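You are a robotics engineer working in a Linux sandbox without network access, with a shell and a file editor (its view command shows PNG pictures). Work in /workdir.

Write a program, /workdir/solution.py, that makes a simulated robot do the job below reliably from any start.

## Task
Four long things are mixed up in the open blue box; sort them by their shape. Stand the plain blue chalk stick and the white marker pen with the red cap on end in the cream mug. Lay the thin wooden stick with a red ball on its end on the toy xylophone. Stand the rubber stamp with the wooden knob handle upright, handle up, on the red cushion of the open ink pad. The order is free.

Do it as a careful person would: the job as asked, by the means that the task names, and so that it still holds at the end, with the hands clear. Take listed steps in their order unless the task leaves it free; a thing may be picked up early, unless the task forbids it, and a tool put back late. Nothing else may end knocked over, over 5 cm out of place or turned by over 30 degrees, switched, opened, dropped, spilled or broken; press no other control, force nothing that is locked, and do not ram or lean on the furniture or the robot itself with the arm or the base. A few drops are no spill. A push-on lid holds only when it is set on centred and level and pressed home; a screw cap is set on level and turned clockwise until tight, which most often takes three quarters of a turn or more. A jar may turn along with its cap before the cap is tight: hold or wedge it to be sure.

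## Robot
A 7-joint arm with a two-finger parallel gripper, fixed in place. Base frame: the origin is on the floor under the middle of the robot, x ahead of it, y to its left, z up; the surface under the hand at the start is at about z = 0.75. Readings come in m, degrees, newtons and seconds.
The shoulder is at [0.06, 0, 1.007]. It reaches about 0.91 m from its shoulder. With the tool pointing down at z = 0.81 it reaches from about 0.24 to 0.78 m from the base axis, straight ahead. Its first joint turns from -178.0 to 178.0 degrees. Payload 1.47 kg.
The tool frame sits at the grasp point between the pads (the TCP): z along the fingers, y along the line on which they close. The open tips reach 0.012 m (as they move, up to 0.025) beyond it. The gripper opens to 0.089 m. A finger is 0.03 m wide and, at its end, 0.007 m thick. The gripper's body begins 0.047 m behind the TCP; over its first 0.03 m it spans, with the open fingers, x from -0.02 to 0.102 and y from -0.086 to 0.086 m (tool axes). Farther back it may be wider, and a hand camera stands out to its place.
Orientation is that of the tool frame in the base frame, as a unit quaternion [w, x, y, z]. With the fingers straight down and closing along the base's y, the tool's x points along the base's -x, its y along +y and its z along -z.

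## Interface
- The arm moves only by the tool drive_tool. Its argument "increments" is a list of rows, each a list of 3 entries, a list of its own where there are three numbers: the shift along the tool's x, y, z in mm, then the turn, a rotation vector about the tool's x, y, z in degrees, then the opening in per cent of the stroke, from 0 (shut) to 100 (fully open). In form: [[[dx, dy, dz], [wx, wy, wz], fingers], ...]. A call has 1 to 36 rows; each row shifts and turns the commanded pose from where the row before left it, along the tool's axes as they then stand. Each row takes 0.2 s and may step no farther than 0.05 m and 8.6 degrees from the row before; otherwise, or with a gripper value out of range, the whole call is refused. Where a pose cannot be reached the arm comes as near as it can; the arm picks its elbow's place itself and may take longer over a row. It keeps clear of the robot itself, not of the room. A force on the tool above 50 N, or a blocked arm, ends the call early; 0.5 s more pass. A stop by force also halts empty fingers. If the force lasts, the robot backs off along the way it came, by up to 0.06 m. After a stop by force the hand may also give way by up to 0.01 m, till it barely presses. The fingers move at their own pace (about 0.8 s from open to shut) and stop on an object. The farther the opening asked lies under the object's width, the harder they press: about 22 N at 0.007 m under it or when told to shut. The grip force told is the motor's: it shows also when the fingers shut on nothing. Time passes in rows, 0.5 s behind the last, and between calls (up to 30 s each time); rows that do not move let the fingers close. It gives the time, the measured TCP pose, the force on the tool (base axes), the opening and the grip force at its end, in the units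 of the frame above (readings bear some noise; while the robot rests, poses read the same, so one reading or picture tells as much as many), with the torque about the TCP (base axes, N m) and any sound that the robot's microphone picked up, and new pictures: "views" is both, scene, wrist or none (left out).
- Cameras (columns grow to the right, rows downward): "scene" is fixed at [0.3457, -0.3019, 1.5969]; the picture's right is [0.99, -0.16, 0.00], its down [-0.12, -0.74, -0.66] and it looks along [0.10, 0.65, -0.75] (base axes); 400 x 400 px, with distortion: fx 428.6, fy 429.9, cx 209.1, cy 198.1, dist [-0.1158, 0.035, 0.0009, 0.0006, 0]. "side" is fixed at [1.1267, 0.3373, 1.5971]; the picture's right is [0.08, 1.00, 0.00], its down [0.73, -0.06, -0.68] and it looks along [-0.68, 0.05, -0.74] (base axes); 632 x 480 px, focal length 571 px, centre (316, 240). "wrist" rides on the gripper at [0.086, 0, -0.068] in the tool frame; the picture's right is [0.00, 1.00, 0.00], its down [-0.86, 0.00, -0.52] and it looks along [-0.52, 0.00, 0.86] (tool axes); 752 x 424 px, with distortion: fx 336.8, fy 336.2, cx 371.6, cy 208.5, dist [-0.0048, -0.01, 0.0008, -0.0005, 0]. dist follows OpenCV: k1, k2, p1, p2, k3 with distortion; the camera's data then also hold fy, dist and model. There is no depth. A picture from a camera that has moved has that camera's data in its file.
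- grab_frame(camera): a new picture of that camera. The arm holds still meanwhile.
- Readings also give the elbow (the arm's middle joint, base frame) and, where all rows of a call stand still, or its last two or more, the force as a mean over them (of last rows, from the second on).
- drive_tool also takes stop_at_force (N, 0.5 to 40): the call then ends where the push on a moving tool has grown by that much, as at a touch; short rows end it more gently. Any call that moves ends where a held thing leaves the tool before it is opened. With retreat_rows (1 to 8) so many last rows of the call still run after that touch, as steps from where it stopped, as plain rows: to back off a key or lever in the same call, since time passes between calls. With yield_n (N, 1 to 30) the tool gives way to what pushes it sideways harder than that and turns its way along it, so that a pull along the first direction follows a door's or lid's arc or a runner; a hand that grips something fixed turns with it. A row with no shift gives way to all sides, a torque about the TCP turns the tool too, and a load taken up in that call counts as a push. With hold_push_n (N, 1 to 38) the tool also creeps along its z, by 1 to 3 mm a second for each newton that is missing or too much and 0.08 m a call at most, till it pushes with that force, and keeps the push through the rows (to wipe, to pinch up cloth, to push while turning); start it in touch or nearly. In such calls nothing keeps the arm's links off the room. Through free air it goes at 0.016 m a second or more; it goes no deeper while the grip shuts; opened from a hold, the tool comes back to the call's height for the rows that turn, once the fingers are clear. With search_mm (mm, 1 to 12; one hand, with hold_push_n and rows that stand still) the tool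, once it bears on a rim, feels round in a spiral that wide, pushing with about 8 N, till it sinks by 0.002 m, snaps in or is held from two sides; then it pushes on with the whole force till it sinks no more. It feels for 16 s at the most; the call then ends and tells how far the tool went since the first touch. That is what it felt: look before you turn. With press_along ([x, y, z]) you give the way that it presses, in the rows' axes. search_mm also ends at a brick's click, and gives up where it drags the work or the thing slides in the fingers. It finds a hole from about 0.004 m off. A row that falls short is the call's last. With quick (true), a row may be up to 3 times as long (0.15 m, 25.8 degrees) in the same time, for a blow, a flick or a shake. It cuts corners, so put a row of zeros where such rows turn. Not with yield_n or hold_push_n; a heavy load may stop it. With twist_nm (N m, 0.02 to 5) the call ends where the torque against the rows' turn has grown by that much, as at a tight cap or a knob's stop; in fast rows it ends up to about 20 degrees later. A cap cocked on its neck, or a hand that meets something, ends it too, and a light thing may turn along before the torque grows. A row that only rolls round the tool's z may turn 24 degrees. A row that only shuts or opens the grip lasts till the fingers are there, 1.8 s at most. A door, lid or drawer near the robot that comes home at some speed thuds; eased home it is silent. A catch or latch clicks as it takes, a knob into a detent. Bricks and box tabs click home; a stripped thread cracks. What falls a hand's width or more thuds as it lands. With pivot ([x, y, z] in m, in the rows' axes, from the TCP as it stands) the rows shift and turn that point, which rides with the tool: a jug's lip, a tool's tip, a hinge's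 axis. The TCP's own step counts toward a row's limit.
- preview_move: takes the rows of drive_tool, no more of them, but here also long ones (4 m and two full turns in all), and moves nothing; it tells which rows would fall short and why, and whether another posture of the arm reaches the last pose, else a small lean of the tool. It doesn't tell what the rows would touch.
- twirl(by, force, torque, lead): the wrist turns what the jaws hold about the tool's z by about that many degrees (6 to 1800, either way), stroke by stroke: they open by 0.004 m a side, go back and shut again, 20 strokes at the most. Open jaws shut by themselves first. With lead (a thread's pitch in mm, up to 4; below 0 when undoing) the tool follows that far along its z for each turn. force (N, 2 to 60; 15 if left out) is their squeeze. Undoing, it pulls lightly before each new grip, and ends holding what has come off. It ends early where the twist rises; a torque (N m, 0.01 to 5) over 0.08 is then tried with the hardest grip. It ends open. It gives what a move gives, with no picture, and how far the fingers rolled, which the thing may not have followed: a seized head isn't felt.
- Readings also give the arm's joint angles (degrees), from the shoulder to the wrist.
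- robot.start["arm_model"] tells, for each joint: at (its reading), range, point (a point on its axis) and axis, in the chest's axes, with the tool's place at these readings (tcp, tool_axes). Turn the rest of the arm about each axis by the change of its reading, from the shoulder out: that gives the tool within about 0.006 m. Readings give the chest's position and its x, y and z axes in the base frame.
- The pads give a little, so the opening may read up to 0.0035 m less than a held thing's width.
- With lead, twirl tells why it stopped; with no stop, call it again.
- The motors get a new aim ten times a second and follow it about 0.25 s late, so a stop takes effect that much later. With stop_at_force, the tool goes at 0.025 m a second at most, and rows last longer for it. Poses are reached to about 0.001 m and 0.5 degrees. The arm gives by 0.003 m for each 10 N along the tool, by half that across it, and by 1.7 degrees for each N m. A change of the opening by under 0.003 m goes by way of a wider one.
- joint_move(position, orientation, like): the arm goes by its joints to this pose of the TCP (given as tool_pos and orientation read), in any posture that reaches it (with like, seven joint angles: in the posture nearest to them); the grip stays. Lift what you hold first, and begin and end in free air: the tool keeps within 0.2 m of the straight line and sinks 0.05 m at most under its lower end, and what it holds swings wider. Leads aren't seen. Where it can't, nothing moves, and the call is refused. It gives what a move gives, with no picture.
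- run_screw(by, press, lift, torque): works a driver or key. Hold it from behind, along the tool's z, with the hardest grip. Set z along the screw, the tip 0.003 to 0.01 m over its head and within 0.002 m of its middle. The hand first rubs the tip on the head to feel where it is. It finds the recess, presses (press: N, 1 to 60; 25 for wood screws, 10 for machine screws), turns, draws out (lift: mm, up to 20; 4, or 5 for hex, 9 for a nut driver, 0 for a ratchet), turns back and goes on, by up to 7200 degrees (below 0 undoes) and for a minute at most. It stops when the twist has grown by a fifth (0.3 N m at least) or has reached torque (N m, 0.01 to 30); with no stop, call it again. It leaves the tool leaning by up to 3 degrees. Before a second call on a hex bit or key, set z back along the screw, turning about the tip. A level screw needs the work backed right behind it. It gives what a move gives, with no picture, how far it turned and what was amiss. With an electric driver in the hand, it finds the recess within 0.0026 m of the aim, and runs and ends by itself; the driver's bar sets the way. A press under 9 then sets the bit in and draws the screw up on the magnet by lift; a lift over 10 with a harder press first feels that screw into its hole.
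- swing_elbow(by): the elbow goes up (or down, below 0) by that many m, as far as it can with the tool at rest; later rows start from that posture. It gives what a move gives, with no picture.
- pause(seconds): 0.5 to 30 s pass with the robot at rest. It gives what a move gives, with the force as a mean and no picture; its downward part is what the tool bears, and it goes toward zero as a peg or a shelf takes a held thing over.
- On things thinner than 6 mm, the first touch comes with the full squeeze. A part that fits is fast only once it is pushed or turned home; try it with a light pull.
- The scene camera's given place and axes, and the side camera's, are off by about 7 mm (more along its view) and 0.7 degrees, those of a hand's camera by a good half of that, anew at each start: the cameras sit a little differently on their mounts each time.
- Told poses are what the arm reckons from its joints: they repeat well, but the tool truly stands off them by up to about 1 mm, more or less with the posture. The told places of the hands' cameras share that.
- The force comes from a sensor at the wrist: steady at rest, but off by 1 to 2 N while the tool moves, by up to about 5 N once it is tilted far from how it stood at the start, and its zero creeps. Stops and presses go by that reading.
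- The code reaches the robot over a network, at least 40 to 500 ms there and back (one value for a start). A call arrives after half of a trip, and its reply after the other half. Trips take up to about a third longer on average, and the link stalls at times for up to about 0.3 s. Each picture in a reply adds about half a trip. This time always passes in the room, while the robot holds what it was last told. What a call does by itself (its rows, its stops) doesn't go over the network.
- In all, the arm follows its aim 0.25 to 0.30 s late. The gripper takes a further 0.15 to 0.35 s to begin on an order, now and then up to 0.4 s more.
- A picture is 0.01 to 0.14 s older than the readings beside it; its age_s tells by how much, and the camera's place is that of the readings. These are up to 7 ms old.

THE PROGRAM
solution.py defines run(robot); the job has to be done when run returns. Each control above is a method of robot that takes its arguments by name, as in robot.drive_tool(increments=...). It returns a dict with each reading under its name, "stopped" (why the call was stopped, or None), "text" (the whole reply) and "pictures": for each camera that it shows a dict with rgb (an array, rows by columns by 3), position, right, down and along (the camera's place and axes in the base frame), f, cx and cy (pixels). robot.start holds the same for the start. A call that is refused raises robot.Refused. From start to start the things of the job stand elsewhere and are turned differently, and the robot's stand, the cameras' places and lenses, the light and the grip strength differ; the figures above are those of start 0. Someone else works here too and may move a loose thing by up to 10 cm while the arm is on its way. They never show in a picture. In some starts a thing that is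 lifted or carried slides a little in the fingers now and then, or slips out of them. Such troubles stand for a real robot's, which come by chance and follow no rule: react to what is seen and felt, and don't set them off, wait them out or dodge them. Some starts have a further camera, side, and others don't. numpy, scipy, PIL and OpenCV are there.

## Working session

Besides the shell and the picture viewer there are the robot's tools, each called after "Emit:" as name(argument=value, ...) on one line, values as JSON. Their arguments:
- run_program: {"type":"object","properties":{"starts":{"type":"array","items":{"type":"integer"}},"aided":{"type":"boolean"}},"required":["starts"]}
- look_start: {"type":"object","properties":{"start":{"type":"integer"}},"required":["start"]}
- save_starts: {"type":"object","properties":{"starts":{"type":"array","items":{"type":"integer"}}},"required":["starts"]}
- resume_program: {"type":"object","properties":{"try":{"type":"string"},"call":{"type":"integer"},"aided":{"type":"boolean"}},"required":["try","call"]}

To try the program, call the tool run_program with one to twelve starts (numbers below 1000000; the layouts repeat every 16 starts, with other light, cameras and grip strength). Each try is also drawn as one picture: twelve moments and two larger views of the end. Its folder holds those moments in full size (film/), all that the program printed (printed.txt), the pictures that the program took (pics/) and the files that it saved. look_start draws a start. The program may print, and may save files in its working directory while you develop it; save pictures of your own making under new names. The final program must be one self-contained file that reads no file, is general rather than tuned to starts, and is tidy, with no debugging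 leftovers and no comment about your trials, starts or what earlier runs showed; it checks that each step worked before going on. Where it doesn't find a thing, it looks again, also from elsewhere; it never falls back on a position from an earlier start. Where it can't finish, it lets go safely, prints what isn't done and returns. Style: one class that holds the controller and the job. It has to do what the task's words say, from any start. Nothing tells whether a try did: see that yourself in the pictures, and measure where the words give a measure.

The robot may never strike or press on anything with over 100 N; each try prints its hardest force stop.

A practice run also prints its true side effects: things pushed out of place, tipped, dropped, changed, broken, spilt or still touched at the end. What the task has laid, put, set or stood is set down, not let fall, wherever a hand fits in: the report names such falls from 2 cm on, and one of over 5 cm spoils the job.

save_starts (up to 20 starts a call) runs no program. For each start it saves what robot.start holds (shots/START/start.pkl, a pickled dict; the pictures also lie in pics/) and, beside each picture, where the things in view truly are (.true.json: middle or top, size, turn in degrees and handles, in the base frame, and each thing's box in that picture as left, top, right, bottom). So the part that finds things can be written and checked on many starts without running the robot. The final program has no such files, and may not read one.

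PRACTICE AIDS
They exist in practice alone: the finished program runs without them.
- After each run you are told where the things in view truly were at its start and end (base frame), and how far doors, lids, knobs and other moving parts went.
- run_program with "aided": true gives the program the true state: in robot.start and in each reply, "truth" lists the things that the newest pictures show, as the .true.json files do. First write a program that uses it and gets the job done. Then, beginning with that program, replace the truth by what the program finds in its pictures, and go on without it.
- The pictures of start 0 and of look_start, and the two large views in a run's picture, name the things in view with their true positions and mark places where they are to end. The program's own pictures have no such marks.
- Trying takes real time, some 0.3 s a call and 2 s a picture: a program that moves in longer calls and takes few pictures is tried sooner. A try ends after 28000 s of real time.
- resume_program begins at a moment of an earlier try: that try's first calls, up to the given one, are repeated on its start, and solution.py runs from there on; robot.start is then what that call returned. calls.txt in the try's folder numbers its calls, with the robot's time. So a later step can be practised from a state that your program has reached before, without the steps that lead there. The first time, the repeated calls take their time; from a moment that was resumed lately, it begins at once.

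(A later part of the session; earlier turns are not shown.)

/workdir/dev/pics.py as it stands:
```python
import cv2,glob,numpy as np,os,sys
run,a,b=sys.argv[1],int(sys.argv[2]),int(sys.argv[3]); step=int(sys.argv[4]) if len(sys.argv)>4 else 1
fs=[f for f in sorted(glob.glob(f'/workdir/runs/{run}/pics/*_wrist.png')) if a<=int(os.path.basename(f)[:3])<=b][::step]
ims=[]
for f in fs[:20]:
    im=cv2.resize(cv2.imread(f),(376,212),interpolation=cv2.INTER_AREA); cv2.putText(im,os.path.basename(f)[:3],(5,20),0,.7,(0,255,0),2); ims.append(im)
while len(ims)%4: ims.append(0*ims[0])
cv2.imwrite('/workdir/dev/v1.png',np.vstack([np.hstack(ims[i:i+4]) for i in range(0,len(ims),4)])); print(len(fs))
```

View /workdir/dev/v1.png

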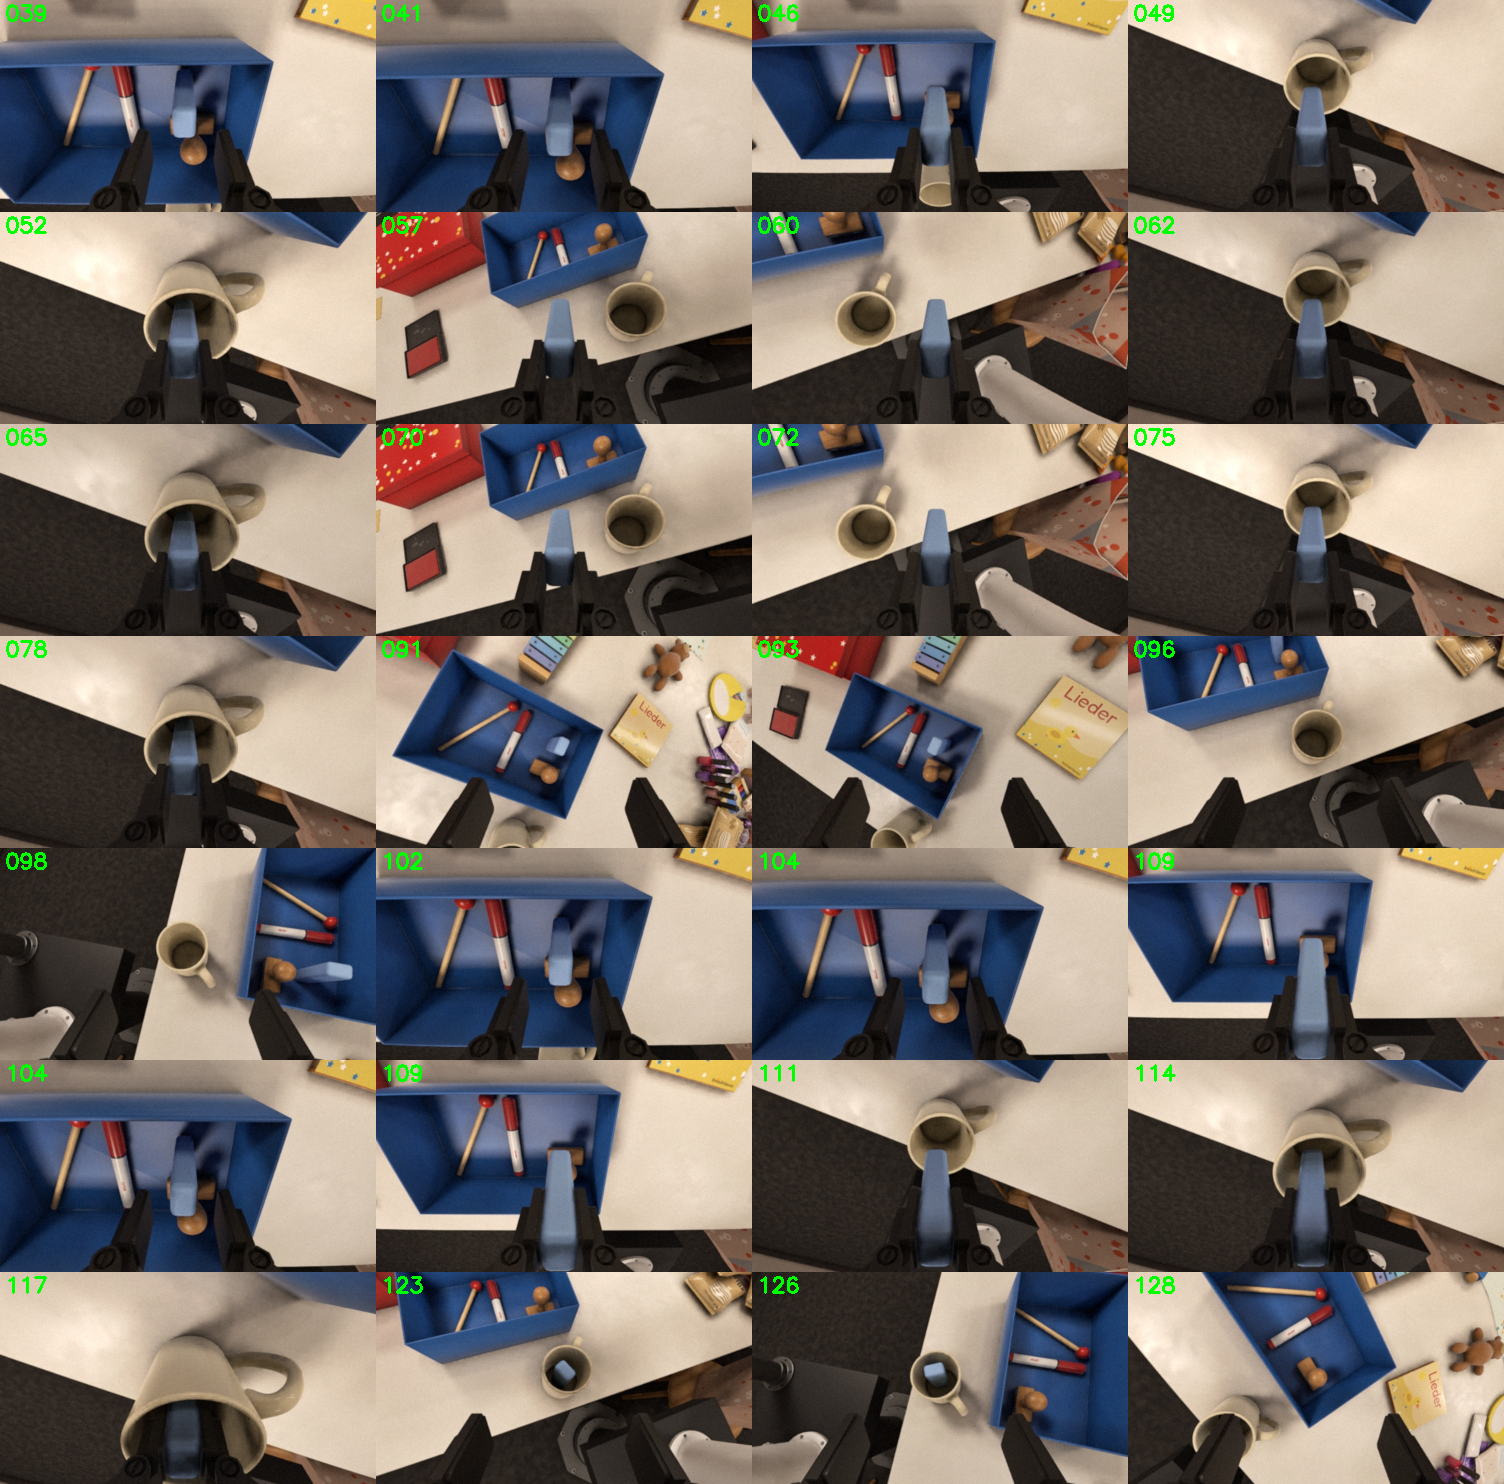

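```bash
cd /workdir; diff dev/old/solution_v5.py solution.py; python3 -m pyflakes solution.py 2>/dev/null | head; grep -n "open(\|print(\|truth\|start [0-9]" solution.py
```

```text
261a262
> BURNT_OUT = 250   # a colour channel that reads more may truly be any brighter
265c266
<     """The colour of the bare table in a picture, which stands for white."""
---
>     """The colour of the bare table in a picture, which stands for white. It may lie beyond the camera's range."""
266a268
>     burnt = pixels > BURNT_OUT
269c271
<         level = pixels / white
---
>         level = np.where(burnt, (pixels / white).max(1, keepdims=True), pixels / white)
271c273
<         sound = plain & (pixels.max(1) < 250)
---
>         sound, green = plain & ~burnt.any(1), level[plain, 1] * white[1]
276c278,279
<             white = white * np.percentile(pixels[plain, 1], 60) / white[1]
---
>             beyond = 0.3 * max(0.0, burnt[plain].all(1).mean() - 0.4)
>             white = white * np.percentile(green, 60) * (1 + beyond) / white[1]
295,297c298,302
<     image = np.minimum(picture["rgb"].astype(np.float32) / white, 255 / white.max())
<     image = cv2.remap(image, *maps, cv2.INTER_LINEAR, borderMode=cv2.BORDER_REPLICATE)
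<     image = cv2.GaussianBlur(image, (0, 0), 0.6)
---
>     rgb = cv2.remap(picture["rgb"].astype(np.float32), *maps, cv2.INTER_LINEAR, borderMode=cv2.BORDER_REPLICATE)
>     image = cv2.GaussianBlur(rgb / white, (0, 0), 0.6)
>     burnt = cv2.GaussianBlur(np.float32(rgb > BURNT_OUT), (0, 0), 0.6)
>     glare = np.clip((image - 0.8) / 0.1, burnt, 1).min(2)   # wide, bright stretches may well be the table
>     glare *= np.clip(4 * cv2.blur(glare, (121, 121)) - 0.4, 0, 1)
300,301c305,317
<     return SimpleNamespace(image=image, hsv=cv2.cvtColor(image, cv2.COLOR_RGB2HSV), pose=pose,
<                            focal=focal, centre=centre, clear=clear, shade=0.0, colours={}, blobs={})
---
>     return SimpleNamespace(image=image, hsv=cv2.cvtColor(np.minimum(image, 255 / white.max()), cv2.COLOR_RGB2HSV),
>                            burnt=burnt, glare=glare, pose=pose, focal=focal, centre=centre, clear=clear,
>                            shade=0.0, colours={}, blobs={})
> 
> 
> def matching(hsv, hue, saturation, brightness):
>     """How well each pixel lies within the limits of a colour, from 0 to 1."""
>     match = np.ones(hsv.shape[:2], np.float32)
>     if hue:
>         match *= np.clip((hue[1] - np.abs(wrap(hsv[..., 0] - hue[0]))) / 8 + 0.5, 0, 1)
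>     for channel, (low, high), soft in zip((1, 2), (saturation, brightness), (0.06, 0.1)):
>         match *= np.clip(np.minimum(hsv[..., channel] - low, high - hsv[..., channel]) / soft + 0.5, 0, 1)
>     return match
305c321
<     """How well each pixel matches a named colour, from 0 to 1."""
---
>     """How well each pixel matches a named colour: as it reads, or with its burnt-out channels raised to suit."""
307,308c323,324
<         hue, *limits = COLOURS[colour]
<         match = np.ones(view.clear.shape, np.float32)
---
>         hue, saturation, _ = limits = COLOURS[colour]
>         match = matching(view.hsv, *limits)
310,313c326,330
<             match *= np.clip((hue[1] - np.abs(wrap(view.hsv[..., 0] - hue[0]))) / 8 + 0.5, 0, 1)
<         for channel, (low, high), soft in zip((1, 2), limits, (0.06, 0.1)):
<             level = view.hsv[..., channel]
<             match *= np.clip(np.minimum(level - low, high - level) / soft + 0.5, 0, 1)
---
>             tint = cv2.cvtColor(np.float32([[[hue[0], saturation[0] + 0.15, 1]]]), cv2.COLOR_HSV2RGB)
>             raised = view.image + view.burnt * ((view.image / tint).max(2, keepdims=True) * tint - view.image)
>             hsv = cv2.cvtColor(raised, cv2.COLOR_RGB2HSV)
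>             credible = np.clip((1.45 - hsv[..., 2]) / 0.3, 0, 1)   # little is brighter than the table
>             match = np.maximum(match, credible * (1 - 0.55 * view.glare) * matching(hsv, *limits))
481c498
<     tally = {id(piece): np.zeros(4) for piece in parts}
---
>     tally = {id(piece): np.zeros(5) for piece in parts}
491c508,509
<             tally[id(piece)] += edge.sum(), len(edge), sample(match, probes) @ clear, clear.sum()
---
>             blank = sample(view.burnt, pixels).min(1).sum()
>             tally[id(piece)] += edge.sum(), blank, len(edge), sample(match, probes) @ clear, clear.sum()
494c512
<     edge, edges, fill, fills = np.transpose(list(tally.values()))
---
>     edge, blank, edges, fill, fills = np.transpose(list(tally.values()))
496c514,515
<     weights = (fills >= 2) * np.minimum(1, 0.15 + edges / 8)   # a part behind the others tells little
---
>     weights = (fills >= 2) * np.minimum(1, 0.15 + edges / 8)   # a part behind the others tells little,
>     weights *= 1 - 0.7 * blank / (edges + 1)                    # and so does one that is burnt out
1286a1306,1307
>         if item is MUG and MUG.name in self.poses and apart(pose, self.poses[MUG.name])[0] < 0.003:
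>             score *= 1.6   # the pale mug is hard to tell from the table, but it is just where it is expected
1355:        print(f"the {item.name} is not to be seen")
1544:            print(f"setback: {setback}")
1580:        print(f"not done: {', '.join(undone)}" if undone else "all four things are in their places")
```

Emit:
run_program(starts=[8018,8024,8025,8026,8031,8034,8035,8038,8040,8041,8042,8047])

```text
start 8018: the program ran to its end; ended at 594 s after 289 calls; force stops 0; side effects: none; picture: runs/043_start8018/film.png
truly, at the start (base frame, m): chalk stick middle [0.485, 0.175, 0.802], turned -90.0 degrees; mug top [0.446, -0.09, 0.757], turned -78.0 degrees; rubber stamp middle [0.42, 0.165, 0.793], turned -90.0 degrees; ink pad top [0.347, 0.535, 0.764], turned -148.0 degrees; marker pen middle [0.45, 0.25, 0.763], turned 0.0 degrees; xylophone mallet middle [0.45, 0.322, 0.765], turned -32.0 degrees; toy xylophone middle [0.681, 0.202, 0.771], turned 94.0 degrees; gift box middle [0.45, 0.25, 0.798], turned -90.0 degrees; mug middle [0.45, -0.108, 0.797], turned -78.0 degrees; song book middle [0.611, -0.03, 0.756], turned -102.0 degrees
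truly, at the end (base frame, m): chalk stick middle [0.447, -0.097, 0.805], turned -99.0 degrees; mug top [0.446, -0.09, 0.757], turned -78.0 degrees; rubber stamp middle [0.344, 0.536, 0.803], turned -149.0 degrees; ink pad top [0.347, 0.535, 0.764], turned -148.0 degrees; marker pen middle [0.456, -0.071, 0.824], turned 133.0 degrees; xylophone mallet middle [0.687, 0.202, 0.802], turned -177.0 degrees; toy xylophone middle [0.681, 0.202, 0.771], turned 94.0 degrees; mug middle [0.45, -0.108, 0.797], turned -78.0 degrees; nail polish bottle cap middle [0.581, -0.267, 0.795], turned -90.0 degrees; song book middle [0.611, -0.03, 0.756], turned -102.0 degrees; nail polish bottle cap middle [0.575, -0.297, 0.795], turned -90.0 degrees; nail polish bottle cap middle [0.623, -0.255, 0.795], turned -90.0 degrees; nail polish bottle cap middle [0.551, -0.318, 0.795], turned -90.0 degrees; nail polish bottle cap middle [0.608, -0.282, 0.795], turned -90.0 degrees; nail polish bottle middle [0.581, -0.267, 0.786], turned -90.0 degrees; nail polish bottle cap middle [0.527, -0.339, 0.795], turned -90.0 degrees
truly, parts that move: rear wheels turns from 0 (shut) to 360 (open) degrees: -0 at the start, -0 to -0 on the way, -0 at the end; front wheels turns from 0 (shut) to 360 (open) degrees: -0 at the start, -0 to -0 on the way, -0 at the end
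setback: the mallet has slipped out
setback: the mallet has slipped out
setback: the marker has moved
setback: the way planned for the marker no longer fits
setback: the way planned for the marker no longer fits
all four things are in their places

start 8024: the program ran to its end; ended at 1424 s after 664 calls; force stops 0; side effects: mug tipped; chalk tub chalk on the floor; mug was pushed out of place; picture: runs/043_start8024/film.png
truly, at the start (base frame, m): chalk stick middle [0.485, 0.225, 0.802], turned -90.0 degrees; mug top [0.233, 0.085, 0.757], turned 73.0 degrees; rubber stamp middle [0.42, 0.215, 0.793], turned -90.0 degrees; ink pad top [0.375, 0.609, 0.764], turned -112.0 degrees; marker pen middle [0.45, 0.3, 0.763], turned 0.0 degrees; xylophone mallet middle [0.45, 0.372, 0.765], turned -32.0 degrees; toy xylophone middle [0.641, 0.319, 0.771], turned 0.0 degrees; gift box middle [0.45, 0.3, 0.798], turned -90.0 degrees; ink pad middle [0.408, 0.595, 0.758], turned -112.0 degrees; gift box lid middle [0.599, 0.62, 0.839], turned -88.0 degrees; mug middle [0.238, 0.102, 0.797], turned 73.0 degrees
truly, at the end (base frame, m): chalk stick middle [0.428, 0.504, 0.015], turned -54.0 degrees; rubber stamp middle [0.376, 0.609, 0.803], turned 71.0 degrees; ink pad top [0.375, 0.609, 0.764], turned -112.0 degrees; marker pen middle [0.47, -0.042, 0.76], turned -55.0 degrees; xylophone mallet middle [0.642, 0.31, 0.802], turned -91.0 degrees; toy xylophone middle [0.641, 0.319, 0.771], turned 0.0 degrees; nail polish bottle cap middle [0.623, -0.205, 0.795], turned -90.0 degrees; nail polish bottle cap middle [0.581, -0.217, 0.795], turned -90.0 degrees; nail polish bottle cap middle [0.608, -0.232, 0.795], turned -90.0 degrees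; nail polish bottle cap middle [0.575, -0.247, 0.795], turned -90.0 degrees; nail polish bottle cap middle [0.551, -0.268, 0.795], turned -90.0 degrees; nail polish bottle middle [0.623, -0.205, 0.786], turned -90.0 degrees; nail polish bottle cap middle [0.527, -0.289, 0.795], turned -90.0 degrees; nail polish bottle middle [0.551, -0.268, 0.786], turned -90.0 degrees; nail polish bottle middle [0.527, -0.289, 0.786], turned -90.0 degrees; wipes pack middle [0.726, -0.195, 0.76], turned -132.0 degrees
truly, parts that move: rear wheels turns from 0 (shut) to 360 (open) degrees: -0 at the start, -0 to -0 on the way, -0 at the end; front wheels turns from 0 (shut) to 360 (open) degrees: -0 at the start, -0 to -0 on the way, -0 at the end; kitchen scale tare button slides from 0 (shut) to 2 (open) mm: -0 at the start, -0 to -0 on the way, -0 at the end
setback: the mallet has slipped out
setback: the marker has moved
setback: the marker has not come to rest where it should
setback: the marker has slipped out
the mug is not to be seen
the chalk is not to be seen
the chalk is not to be seen
the chalk is not to be seen
the mug is not to be seen
not done: chalk, marker

start 8025: the program ran to its end; ended at 448 s after 197 calls; force stops 0; side effects: none; picture: runs/043_start8025/film.png
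truly, at the start (base frame, m): chalk stick middle [0.535, 0.225, 0.802], turned -90.0 degrees; mug top [0.404, 0.056, 0.757], turned -83.0 degrees; rubber stamp middle [0.47, 0.215, 0.793], turned -90.0 degrees; ink pad top [0.415, 0.627, 0.764], turned -108.0 degrees; marker pen middle [0.5, 0.3, 0.763], turned 0.0 degrees; xylophone mallet middle [0.5, 0.372, 0.765], turned -32.0 degrees; toy xylophone middle [0.748, 0.261, 0.771], turned -111.0 degrees; gift box middle [0.5, 0.3, 0.798], turned -90.0 degrees; mug middle [0.406, 0.038, 0.797], turned -83.0 degrees; ink pad middle [0.449, 0.616, 0.758], turned -108.0 degrees
truly, at the end (base frame, m): chalk stick middle [0.407, 0.048, 0.805], turned -67.0 degrees; rubber stamp middle [0.411, 0.625, 0.803], turned 73.0 degrees; ink pad top [0.415, 0.627, 0.764], turned -108.0 degrees; marker pen middle [0.396, 0.074, 0.824], turned -8.0 degrees; xylophone mallet middle [0.74, 0.263, 0.802], turned 158.0 degrees; toy xylophone middle [0.748, 0.261, 0.771], turned -111.0 degrees; mug middle [0.407, 0.035, 0.797], turned -80.0 degrees; song book middle [0.661, 0.02, 0.756], turned -102.0 degrees; nail polish bottle cap middle [0.631, -0.217, 0.795], turned -90.0 degrees; rice cake bag middle [0.436, -0.289, 0.764], turned -167.0 degrees; nail polish bottle cap middle [0.601, -0.268, 0.795], turned -90.0 degrees; nail polish bottle cap middle [0.625, -0.247, 0.795], turned -90.0 degrees; nail polish bottle cap middle [0.577, -0.289, 0.795], turned -90.0 degrees; nail polish bottle middle [0.631, -0.217, 0.786], turned -90.0 degrees; nail polish bottle cap middle [0.673, -0.205, 0.795], turned -90.0 degrees; nail polish bottle cap middle [0.658, -0.232, 0.795], turned -90.0 degrees
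truly, parts that move: rear wheels turns from 0 (shut) to 360 (open) degrees: -0 at the start, -0 to -0 on the way, -0 at the end; front wheels turns from 0 (shut) to 360 (open) degrees: -0 at the start, -0 to -0 on the way, -0 at the end
all four things are in their places

start 8026: the program ran to its end; ended at 1358 s after 627 calls; force stops 0; side effects: none; picture: runs/043_start8026/film.png
truly, at the start (base frame, m): chalk stick middle [0.485, 0.225, 0.802], turned -90.0 degrees; rubber stamp middle [0.42, 0.215, 0.793], turned -90.0 degrees; ink pad top [0.397, 0.734, 0.764], turned 41.0 degrees; marker pen middle [0.45, 0.3, 0.763], turned 0.0 degrees; xylophone mallet middle [0.45, 0.372, 0.765], turned -32.0 degrees; toy xylophone middle [0.697, 0.229, 0.771], turned 127.0 degrees; gift box middle [0.45, 0.3, 0.798], turned -90.0 degrees; mug middle [0.274, 0.093, 0.797], turned 165.0 degrees
truly, at the end (base frame, m): chalk stick middle [0.29, 0.093, 0.805], turned -76.0 degrees; rubber stamp middle [0.395, 0.734, 0.803], turned 62.0 degrees; ink pad top [0.397, 0.734, 0.764], turned 41.0 degrees; marker pen middle [0.298, 0.069, 0.824], turned 159.0 degrees; xylophone mallet middle [0.705, 0.229, 0.799], turned 39.0 degrees; toy xylophone middle [0.697, 0.229, 0.771], turned 127.0 degrees; mug middle [0.274, 0.093, 0.797], turned 165.0 degrees; rice cake bag middle [0.386, -0.289, 0.764], turned -167.0 degrees; nail polish bottle cap middle [0.581, -0.217, 0.795], turned -90.0 degrees; nail polish bottle cap middle [0.527, -0.289, 0.795], turned -90.0 degrees; nail polish bottle cap middle [0.551, -0.268, 0.795], turned -90.0 degrees; nail polish bottle cap middle [0.575, -0.247, 0.795], turned -90.0 degrees; rice cake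 bag middle [0.452, -0.34, 0.791], turned 179.0 degrees; nail polish bottle middle [0.581, -0.217, 0.786], turned -90.0 degrees; nail polish bottle middle [0.527, -0.289, 0.786], turned -90.0 degrees; nail polish bottle middle [0.551, -0.268, 0.786], turned -90.0 degrees
truly, parts that move: rear wheels turns from 0 (shut) to 360 (open) degrees: -0 at the start, -0 to -0 on the way, -0 at the end; front wheels turns from 0 (shut) to 360 (open) degrees: -0 at the start, -0 to -0 on the way, -0 at the end; kitchen scale tare button slides from 0 (shut) to 2 (open) mm: -0 at the start, -0 to -0 on the way, -0 at the end
h as was asked; the commanded pose now lies on the row's line, as far along as the tool got
setback: a move has ended early: stopped in row 11: the force on the tool changed by as much as was asked; the commanded pose now lies on the row's line, as far along as the tool got
setback: a move has ended early: stopped in row 9: the force on the tool changed by as much as was asked; the commanded pose now lies on the row's line, as far along as the tool got
setback: a move has ended early: stopped in row 10: the force on the tool changed by as much as was asked; the commanded pose now lies on the row's line, as far along as the tool got
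setback: a move has ended early: stopped in row 9: the force on the tool changed by as much as was asked; the commanded pose now lies on the row's line, as far along as the tool got
setback: a move has ended early: stopped in row 10: the force on the tool changed by as much as was asked; the commanded pose now lies on the row's line, as far along as the tool got
setback: a move has ended early: stopped in row 9: the force on the tool changed by as much as was asked; the commanded pose now lies on the row's line, as far along as the tool got
setback: a move has ended early: stopped in row 9: the force on the tool changed by as much as was asked; the commanded pose now lies on the row's line, as far along as the tool got
setback: a move has ended early: stopped in row 10: the force on the tool changed by as much as was asked; the commanded pose now lies on the row's line, as far along as the tool got
setback: a move has ended early: stopped in row 10: the force on the tool changed by as much as was asked; the commanded pose now lies on the row's line, as far along as the tool got
setback: a move has ended early: stopped in row 10: the force on the tool changed by as much as was asked; the commanded pose now lies on the row's line, as far along as the tool got
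setback: a move has ended early: stopped in row 9: the force on the tool changed by as much as was asked; the commanded pose now lies on the row's line, as far along as the tool got
setback: a move has ended early: stopped in row 9: the force on the tool changed by as much as was asked; the commanded pose now lies on the row's line, as far along as the tool got
setback: a move has ended early: stopped in row 9: the force on the tool changed by as much as was asked; the commanded pose now lies on the row's line, as far along as the tool got
all four things are in their places

start 8031: the program ran to its end; ended at 503 s after 210 calls; force stops 0; side effects: none; picture: runs/043_start8031/film.png
truly, at the start (base frame, m): chalk stick middle [0.485, 0.225, 0.802], turned -90.0 degrees; mug top [0.252, 0.006, 0.757], turned 55.0 degrees; rubber stamp middle [0.42, 0.215, 0.793], turned -90.0 degrees; ink pad top [0.324, 0.665, 0.764], turned -41.0 degrees; marker pen middle [0.45, 0.3, 0.763], turned 0.0 degrees; xylophone mallet middle [0.45, 0.372, 0.765], turned -32.0 degrees; toy xylophone middle [0.703, 0.371, 0.771], turned -100.0 degrees; gift box middle [0.45, 0.3, 0.798], turned -90.0 degrees; gift box lid middle [0.599, 0.62, 0.839], turned -88.0 degrees; gift box middle [0.599, 0.62, 0.798], turned -88.0 degrees
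truly, at the end (base frame, m): chalk stick middle [0.255, 0.012, 0.805], turned -93.0 degrees; mug top [0.252, 0.006, 0.757], turned 55.0 degrees; rubber stamp middle [0.324, 0.663, 0.803], turned 138.0 degrees; ink pad top [0.324, 0.665, 0.764], turned -41.0 degrees; marker pen middle [0.249, -0.013, 0.824], turned 129.0 degrees; xylophone mallet middle [0.696, 0.371, 0.802], turned 170.0 degrees; toy xylophone middle [0.703, 0.371, 0.771], turned -100.0 degrees; mug middle [0.262, 0.021, 0.797], turned 55.0 degrees; rice cake bag middle [0.386, -0.289, 0.764], turned -167.0 degrees; rice cake bag middle [0.452, -0.34, 0.791], turned 179.0 degrees; nail polish bottle cap middle [0.527, -0.289, 0.795], turned -90.0 degrees; nail polish bottle cap middle [0.551, -0.268, 0.795], turned -90.0 degrees; rice cake bag middle [0.33, -0.439, 0.783], turned -134.0 degrees; nail polish bottle cap middle [0.581, -0.217, 0.795], turned -90.0 degrees; nail polish bottle middle [0.527, -0.289, 0.786], turned -90.0 degrees; nail polish bottle cap middle [0.575, -0.247, 0.795], turned -90.0 degrees
truly, parts that move: rear wheels turns from 0 (shut) to 360 (open) degrees: -0 at the start, -0 to -0 on the way, -0 at the end; front wheels turns from 0 (shut) to 360 (open) degrees: -0 at the start, -0 to -0 on the way, -0 at the end
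all four things are in their places

start 8034: the program ran to its end; ended at 659 s after 273 calls; force stops 0; side effects: blue gift box was pushed out of place; picture: runs/043_start8034/film.png
truly, at the start (base frame, m): chalk stick middle [0.485, 0.175, 0.802], turned -90.0 degrees; rubber stamp middle [0.42, 0.165, 0.793], turned -90.0 degrees; ink pad top [0.347, 0.535, 0.764], turned -148.0 degrees; marker pen middle [0.45, 0.25, 0.763], turned 0.0 degrees; xylophone mallet middle [0.45, 0.322, 0.765], turned -32.0 degrees; toy xylophone middle [0.681, 0.202, 0.771], turned 94.0 degrees; gift box middle [0.45, 0.25, 0.798], turned -90.0 degrees; mug middle [0.45, -0.108, 0.797], turned -78.0 degrees; song book middle [0.611, -0.03, 0.756], turned -102.0 degrees
truly, at the end (base frame, m): chalk stick middle [0.43, -0.105, 0.805], turned 70.0 degrees; mug top [0.439, -0.107, 0.757], turned -73.0 degrees; rubber stamp middle [0.346, 0.534, 0.803], turned -148.0 degrees; ink pad top [0.347, 0.535, 0.764], turned -148.0 degrees; marker pen middle [0.444, -0.089, 0.832], turned 162.0 degrees; xylophone mallet middle [0.687, 0.201, 0.802], turned -177.0 degrees; toy xylophone middle [0.681, 0.201, 0.771], turned 94.0 degrees; mug middle [0.444, -0.125, 0.797], turned -73.0 degrees; nail polish bottle cap middle [0.581, -0.267, 0.795], turned -90.0 degrees; nail polish bottle cap middle [0.527, -0.339, 0.795], turned -90.0 degrees; nail polish bottle cap middle [0.551, -0.318, 0.795], turned -90.0 degrees; rice cake bag middle [0.386, -0.339, 0.764], turned -167.0 degrees; nail polish bottle cap middle [0.575, -0.297, 0.795], turned -90.0 degrees; rice cake bag middle [0.452, -0.39, 0.791], turned 179.0 degrees; nail polish bottle cap middle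 [0.608, -0.282, 0.795], turned -90.0 degrees; nail polish bottle middle [0.581, -0.267, 0.786], turned -90.0 degrees
truly, parts that move: rear wheels turns from 0 (shut) to 360 (open) degrees: -0 at the start, -0 to -0 on the way, -0 at the end; front wheels turns from 0 (shut) to 360 (open) degrees: -0 at the start, -0 to -0 on the way, -0 at the end
setback: the chalk has slipped out
not done: chalk

start 8035: the program ran to its end; ended at 530 s after 222 calls; force stops 0; side effects: none; picture: runs/043_start8035/film.png
truly, at the start (base frame, m): chalk stick middle [0.537, -0.219, 0.802], turned -135.0 degrees; mug top [0.318, -0.099, 0.757], turned -56.0 degrees; rubber stamp middle [0.484, -0.18, 0.793], turned -135.0 degrees; ink pad top [0.825, 0.325, 0.764], turned -175.0 degrees; marker pen middle [0.566, -0.141, 0.763], turned -45.0 degrees; xylophone mallet middle [0.617, -0.091, 0.765], turned -77.0 degrees; toy xylophone middle [0.683, -0.287, 0.771], turned 115.0 degrees; mug middle [0.328, -0.114, 0.797], turned -56.0 degrees; gift box middle [0.566, -0.141, 0.798], turned -135.0 degrees; song book middle [0.482, -0.453, 0.756], turned -147.0 degrees
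truly, at the end (base frame, m): chalk stick middle [0.32, -0.094, 0.805], turned -131.0 degrees; mug top [0.318, -0.099, 0.757], turned -56.0 degrees; rubber stamp middle [0.825, 0.326, 0.803], turned 20.0 degrees; ink pad top [0.825, 0.325, 0.764], turned -175.0 degrees; marker pen middle [0.304, -0.114, 0.824], turned 92.0 degrees; xylophone mallet middle [0.689, -0.283, 0.802], turned 24.0 degrees; toy xylophone middle [0.683, -0.287, 0.771], turned 115.0 degrees; mug middle [0.328, -0.114, 0.797], turned -56.0 degrees; gift box middle [0.566, -0.141, 0.798], turned -135.0 degrees; song book middle [0.482, -0.453, 0.756], turned -147.0 degrees; rice cake bag middle [0.104, -0.512, 0.764], turned 148.0 degrees
truly, parts that move: rear wheels turns from 0 (shut) to 360 (open) degrees: -0 at the start, -0 to -0 on the way, -0 at the end; front wheels turns from 0 (shut) to 360 (open) degrees: -0 at the start, -0 to -0 on the way, -0 at the end; kitchen scale tare button slides from 0 (shut) to 2 (open) mm: -0 at the start, -0 to -0 on the way, -0 at the end
all four things are in their places

start 8038: the program ran to its end; ended at 466 s after 201 calls; force stops 0; side effects: none; picture: runs/043_start8038/film.png
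truly, at the start (base frame, m): chalk stick middle [0.485, -0.475, 0.802], turned -90.0 degrees; rubber stamp middle [0.42, -0.485, 0.793], turned -90.0 degrees; ink pad top [0.375, 0.127, 0.764], turned -144.0 degrees; marker pen middle [0.45, -0.4, 0.763], turned 0.0 degrees; xylophone mallet middle [0.45, -0.328, 0.765], turned -32.0 degrees; toy xylophone middle [0.701, -0.372, 0.771], turned 175.0 degrees; gift box middle [0.45, -0.4, 0.798], turned -90.0 degrees; mug middle [0.35, -0.624, 0.797], turned -75.0 degrees
truly, at the end (base frame, m): chalk stick middle [0.345, -0.602, 0.805], turned -105.0 degrees; mug top [0.345, -0.607, 0.757], turned -75.0 degrees; rubber stamp middle [0.374, 0.127, 0.803], turned -142.0 degrees; ink pad top [0.375, 0.127, 0.764], turned -144.0 degrees; marker pen middle [0.336, -0.628, 0.824], turned -23.0 degrees; xylophone mallet middle [0.704, -0.366, 0.802], turned -96.0 degrees; toy xylophone middle [0.701, -0.372, 0.771], turned 175.0 degrees; mug middle [0.35, -0.624, 0.797], turned -75.0 degrees; gift box middle [0.45, -0.4, 0.798], turned -90.0 degrees; song book middle [0.611, -0.68, 0.756], turned -102.0 degrees
truly, parts that move: rear wheels turns from 0 (shut) to 360 (open) degrees: -0 at the start, -0 to -0 on the way, -0 at the end; front wheels turns from 0 (shut) to 360 (open) degrees: -0 at the start, -0 to -0 on the way, -0 at the end; kitchen scale tare button slides from 0 (shut) to 2 (open) mm: -0 at the start, -0 to -0 on the way, -0 at the end
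all four things are in their places

start 8040: the program ran to its end; ended at 538 s after 220 calls; force stops 0; side effects: none; picture: runs/043_start8040/film.png
truly, at the start (base frame, m): chalk stick middle [0.485, 0.225, 0.802], turned -90.0 degrees; mug top [0.233, 0.085, 0.757], turned 73.0 degrees; rubber stamp middle [0.42, 0.215, 0.793], turned -90.0 degrees; ink pad top [0.375, 0.609, 0.764], turned -112.0 degrees; marker pen middle [0.45, 0.3, 0.763], turned 0.0 degrees; xylophone mallet middle [0.45, 0.372, 0.765], turned -32.0 degrees; toy xylophone middle [0.641, 0.319, 0.771], turned 0.0 degrees; gift box middle [0.45, 0.3, 0.798], turned -90.0 degrees; ink pad middle [0.408, 0.595, 0.758], turned -112.0 degrees; gift box lid middle [0.599, 0.62, 0.839], turned -88.0 degrees
truly, at the end (base frame, m): chalk stick middle [0.232, 0.078, 0.805], turned -81.0 degrees; mug top [0.233, 0.085, 0.757], turned 73.0 degrees; rubber stamp middle [0.373, 0.608, 0.803], turned 67.0 degrees; ink pad top [0.375, 0.609, 0.764], turned -112.0 degrees; marker pen middle [0.225, 0.105, 0.824], turned -82.0 degrees; xylophone mallet middle [0.641, 0.312, 0.802], turned -91.0 degrees; toy xylophone middle [0.641, 0.319, 0.771], turned 0.0 degrees; mug middle [0.238, 0.102, 0.797], turned 73.0 degrees; gift box middle [0.45, 0.3, 0.798], turned -90.0 degrees; rice cake bag middle [0.386, -0.289, 0.764], turned -167.0 degrees; song book middle [0.611, 0.02, 0.756], turned -102.0 degrees; nail polish bottle cap middle [0.581, -0.217, 0.795], turned -90.0 degrees; nail polish bottle cap middle [0.551, -0.268, 0.795], turned -90.0 degrees; nail polish bottle cap middle [0.527, -0.289, 0.795], turned -90.0 degrees; nail polish bottle cap middle [0.575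, -0.247, 0.795], turned -90.0 degrees; nail polish bottle middle [0.581, -0.217, 0.786], turned -90.0 degrees
truly, parts that move: rear wheels turns from 0 (shut) to 360 (open) degrees: -0 at the start, -0 to -0 on the way, -0 at the end; front wheels turns from 0 (shut) to 360 (open) degrees: -0 at the start, -0 to -0 on the way, -0 at the end
setback: the marker has moved
all four things are in their places

start 8041: the program ran to its end; ended at 507 s after 220 calls; force stops 0; side effects: none; picture: runs/043_start8041/film.png
truly, at the start (base frame, m): chalk stick middle [0.535, 0.225, 0.802], turned -90.0 degrees; mug top [0.404, 0.056, 0.757], turned -83.0 degrees; rubber stamp middle [0.47, 0.215, 0.793], turned -90.0 degrees; ink pad top [0.414, 0.627, 0.764], turned -108.0 degrees; marker pen middle [0.5, 0.3, 0.763], turned 0.0 degrees; xylophone mallet middle [0.5, 0.372, 0.765], turned -32.0 degrees; toy xylophone middle [0.748, 0.261, 0.771], turned -111.0 degrees; mug middle [0.406, 0.038, 0.797], turned -83.0 degrees; song book middle [0.661, 0.02, 0.756], turned -102.0 degrees; nail polish bottle cap middle [0.631, -0.217, 0.795], turned -90.0 degrees; rice cake bag middle [0.436, -0.289, 0.764], turned -167.0 degrees; gift box middle [0.5, 0.3, 0.798], turned -90.0 degrees; nail polish bottle cap middle [0.625, -0.247, 0.795], turned -90.0 degrees; nail polish bottle cap middle [0.601, -0.268, 0.795], turned -90.0 degrees; nail polish bottle cap middle [0.577, -0.289, 0.795], turned -90.0 degrees; nail polish bottle cap middle [0.673, -0.205, 0.795], turned -90.0 degrees
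truly, at the end (base frame, m): chalk stick middle [0.408, 0.052, 0.805], turned -48.0 degrees; rubber stamp middle [0.41, 0.627, 0.803], turned 70.0 degrees; ink pad top [0.414, 0.627, 0.764], turned -108.0 degrees; marker pen middle [0.389, 0.07, 0.824], turned -67.0 degrees; xylophone mallet middle [0.739, 0.264, 0.802], turned 158.0 degrees; toy xylophone middle [0.748, 0.261, 0.771], turned -111.0 degrees; mug middle [0.406, 0.038, 0.797], turned -83.0 degrees; song book middle [0.661, 0.02, 0.756], turned -102.0 degrees; rice cake bag middle [0.436, -0.289, 0.764], turned -167.0 degrees; nail polish bottle cap middle [0.631, -0.217, 0.795], turned -90.0 degrees; nail polish bottle cap middle [0.601, -0.268, 0.795], turned -90.0 degrees; nail polish bottle cap middle [0.625, -0.247, 0.795], turned -90.0 degrees; nail polish bottle cap middle [0.577, -0.289, 0.795], turned -90.0 degrees; nail polish bottle middle [0.631, -0.217, 0.786], turned -90.0 degrees; nail polish bottle cap middle [0.673, -0.205, 0.795], turned -90.0 degrees; nail polish bottle cap middle [0.658, -0.232, 0.795], turned -90.0 degrees
truly, parts that move: rear wheels turns from 0 (shut) to 360 (open) degrees: -0 at the start, -0 to -0 on the way, -0 at the end; front wheels turns from 0 (shut) to 360 (open) degrees: -0 at the start, -0 to -0 on the way, -0 at the end
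setback: the marker has slipped out
all four things are in their places

start 8042: the program ran to its end; ended at 688 s after 287 calls; force stops 0; side effects: none; picture: runs/043_start8042/film.png
truly, at the start (base frame, m): chalk stick middle [0.485, 0.225, 0.802], turned -90.0 degrees; mug top [0.291, 0.088, 0.757], turned 165.0 degrees; rubber stamp middle [0.42, 0.215, 0.793], turned -90.0 degrees; ink pad top [0.397, 0.734, 0.764], turned 41.0 degrees; marker pen middle [0.45, 0.3, 0.763], turned 0.0 degrees; xylophone mallet middle [0.45, 0.372, 0.765], turned -32.0 degrees; toy xylophone middle [0.697, 0.229, 0.771], turned 127.0 degrees; gift box middle [0.45, 0.3, 0.798], turned -90.0 degrees; gift box lid middle [0.599, 0.62, 0.839], turned -88.0 degrees; mug middle [0.274, 0.093, 0.797], turned 165.0 degrees
truly, at the end (base frame, m): chalk stick middle [0.294, 0.081, 0.805], turned -74.0 degrees; rubber stamp middle [0.403, 0.737, 0.803], turned 57.0 degrees; ink pad top [0.397, 0.734, 0.764], turned 41.0 degrees; marker pen middle [0.289, 0.107, 0.824], turned -103.0 degrees; xylophone mallet middle [0.701, 0.232, 0.802], turned -142.0 degrees; toy xylophone middle [0.697, 0.229, 0.771], turned 128.0 degrees; mug middle [0.274, 0.092, 0.797], turned 165.0 degrees; song book middle [0.611, 0.02, 0.756], turned -102.0 degrees; gift box middle [0.45, 0.3, 0.798], turned -90.0 degrees; rice cake bag middle [0.386, -0.289, 0.764], turned -167.0 degrees; nail polish bottle cap middle [0.581, -0.217, 0.795], turned -90.0 degrees; nail polish bottle cap middle [0.551, -0.268, 0.795], turned -90.0 degrees; nail polish bottle cap middle [0.575, -0.247, 0.795], turned -90.0 degrees; nail polish bottle cap middle [0.527, -0.289, 0.795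], turned -90.0 degrees; nail polish bottle middle [0.581, -0.217, 0.786], turned -90.0 degrees; nail polish bottle cap middle [0.623, -0.205, 0.795], turned -90.0 degrees
truly, parts that move: rear wheels turns from 0 (shut) to 360 (open) degrees: -0 at the start, -0 to -0 on the way, -0 at the end; front wheels turns from 0 (shut) to 360 (open) degrees: -0 at the start, -0 to -0 on the way, -0 at the end; kitchen scale tare button slides from 0 (shut) to 2 (open) mm: -0 at the start, -0 to -0 on the way, -0 at the end
setback: the chalk has slipped out
all four things are in their places

start 8047: the program ran to its end; ended at 543 s after 231 calls; force stops 0; side effects: none; picture: runs/043_start8047/film.png
truly, at the start (base frame, m): chalk stick middle [0.485, 0.225, 0.802], turned -90.0 degrees; mug top [0.252, 0.006, 0.757], turned 55.0 degrees; rubber stamp middle [0.42, 0.215, 0.793], turned -90.0 degrees; ink pad top [0.324, 0.665, 0.764], turned -41.0 degrees; marker pen middle [0.45, 0.3, 0.763], turned 0.0 degrees; xylophone mallet middle [0.45, 0.372, 0.765], turned -32.0 degrees; toy xylophone middle [0.703, 0.371, 0.771], turned -100.0 degrees; gift box middle [0.45, 0.3, 0.798], turned -90.0 degrees; mug middle [0.262, 0.021, 0.797], turned 55.0 degrees
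truly, at the end (base frame, m): chalk stick middle [0.251, 0.012, 0.805], turned -84.0 degrees; mug top [0.252, 0.006, 0.757], turned 55.0 degrees; rubber stamp middle [0.324, 0.664, 0.803], turned 138.0 degrees; ink pad top [0.325, 0.665, 0.764], turned -41.0 degrees; marker pen middle [0.253, -0.014, 0.824], turned 135.0 degrees; xylophone mallet middle [0.7, 0.373, 0.799], turned -13.0 degrees; toy xylophone middle [0.703, 0.371, 0.771], turned -100.0 degrees; mug middle [0.262, 0.021, 0.797], turned 55.0 degrees; rice cake bag middle [0.386, -0.289, 0.764], turned -167.0 degrees; rice cake bag middle [0.452, -0.34, 0.791], turned 179.0 degrees; nail polish bottle cap middle [0.527, -0.289, 0.795], turned -90.0 degrees; nail polish bottle cap middle [0.551, -0.268, 0.795], turned -90.0 degrees; rice cake bag middle [0.33, -0.439, 0.783], turned -134.0 degrees; nail polish bottle cap middle [0.581, -0.217, 0.795], turned -90.0 degrees; nail polish bottle middle [0.527, -0.289, 0.786], turned -90.0 degrees; nail polish bottle cap middle [0.575, -0.247, 0.795], turned -90.0 degrees
truly, parts that move: rear wheels turns from 0 (shut) to 360 (open) degrees: -0 at the start, -0 to -0 on the way, -0 at the end; front wheels turns from 0 (shut) to 360 (open) degrees: -0 at the start, -0 to -0 on the way, -0 at the end
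setback: the mallet has slipped out
all four things are in their places
```

```bash
cd /workdir/dev; for r in 8024 8034 8026; do echo $r; ls ../runs/043_start$r/pics | grep wrist.png | cut -c1-3 | head -130 | tr '\n' ' '; echo; done; cut -c1-60 ../runs/043_start8026/printed.txt | uniq -c; python3 pics.py 043_start8024 205 275 1; cp v1.png v2.png; python3 pics.py 043_start8034 38 100 1
```

```text
8024
000 002 005 007 010 012 015 017 020 023 026 028 032 035 039 041 046 049 052 056 062 065 069 071 074 076 080 082 087 090 092 096 102 105 107 109 111 114 117 120 128 130 132 134 138 140 145 147 150 153 159 161 163 165 169 171 175 177 182 185 187 191 196 198 202 204 207 210 214 216 218 220 223 225 227 229 233 235 237 239 241 243 247 249 252 260 262 264 267 270 272 276 278 281 284 289 291 295 297 300 302 307 311 315 318 320 323 327 332 335 338 340 344 346 349 351 356 359 361 363 366 368 371 373 375 377 379 381 383 385 
8034
000 002 005 008 010 013 016 019 021 024 027 029 032 034 038 041 046 052 055 058 060 063 065 068 071 075 077 081 083 088 091 093 097 103 105 108 110 112 115 118 121 125 128 130 134 139 142 144 146 149 151 154 157 161 163 166 169 175 178 180 182 186 188 192 197 200 202 206 209 212 217 220 222 225 229 231 234 236 238 241 243 245 247 250 254 256 259 261 264 266 268 270 272 276 279 281 284 286 288 291 293 295 297 300 304 306 309 311 313 315 317 320 
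8026
000 002 005 008 010 013 015 019 021 024 027 029 033 036 040 042 047 050 053 057 063 066 069 071 075 077 083 086 091 094 098 100 104 106 110 115 118 120 122 125 127 130 133 138 140 142 147 149 151 153 155 158 161 163 169 171 173 176 179 181 187 189 191 193 197 199 204 207 209 211 214 216 222 224 226 228 232 234 239 242 244 246 249 251 257 259 262 264 268 270 274 277 279 282 287 290 293 295 298 301 305 309 313 315 317 320 323 328 331 333 336 339 341 343 346 348 350 353 355 360 362 365 367 370 372 377 379 382 384 387 
      1 setback: the mallet has slipped out
      1 setback: a move has ended early: stopped in row 11: the forc
      1 setback: a move has ended early: stopped in row 12: the forc
      1 setback: a move has ended early: stopped in row 10: the forc
      1 setback: a move has ended early: stopped in row 12: the forc
      2 setback: a move has ended early: stopped in row 11: the forc
      2 setback: a move has ended early: stopped in row 10: the forc
      1 setback: a move has ended early: stopped in row 11: the forc
      1 setback: a move has ended early: stopped in row 9: the force
      1 setback: a move has ended early: stopped in row 10: the forc
      1 setback: a move has ended early: stopped in row 9: the force
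      1 setback: a move has ended early: stopped in row 10: the forc
      2 setback: a move has ended early: stopped in row 9: the force
      3 setback: a move has ended early: stopped in row 10: the forc
      3 setback: a move has ended early: stopped in row 9: the force
      1 all four things are in their places
25
19
```

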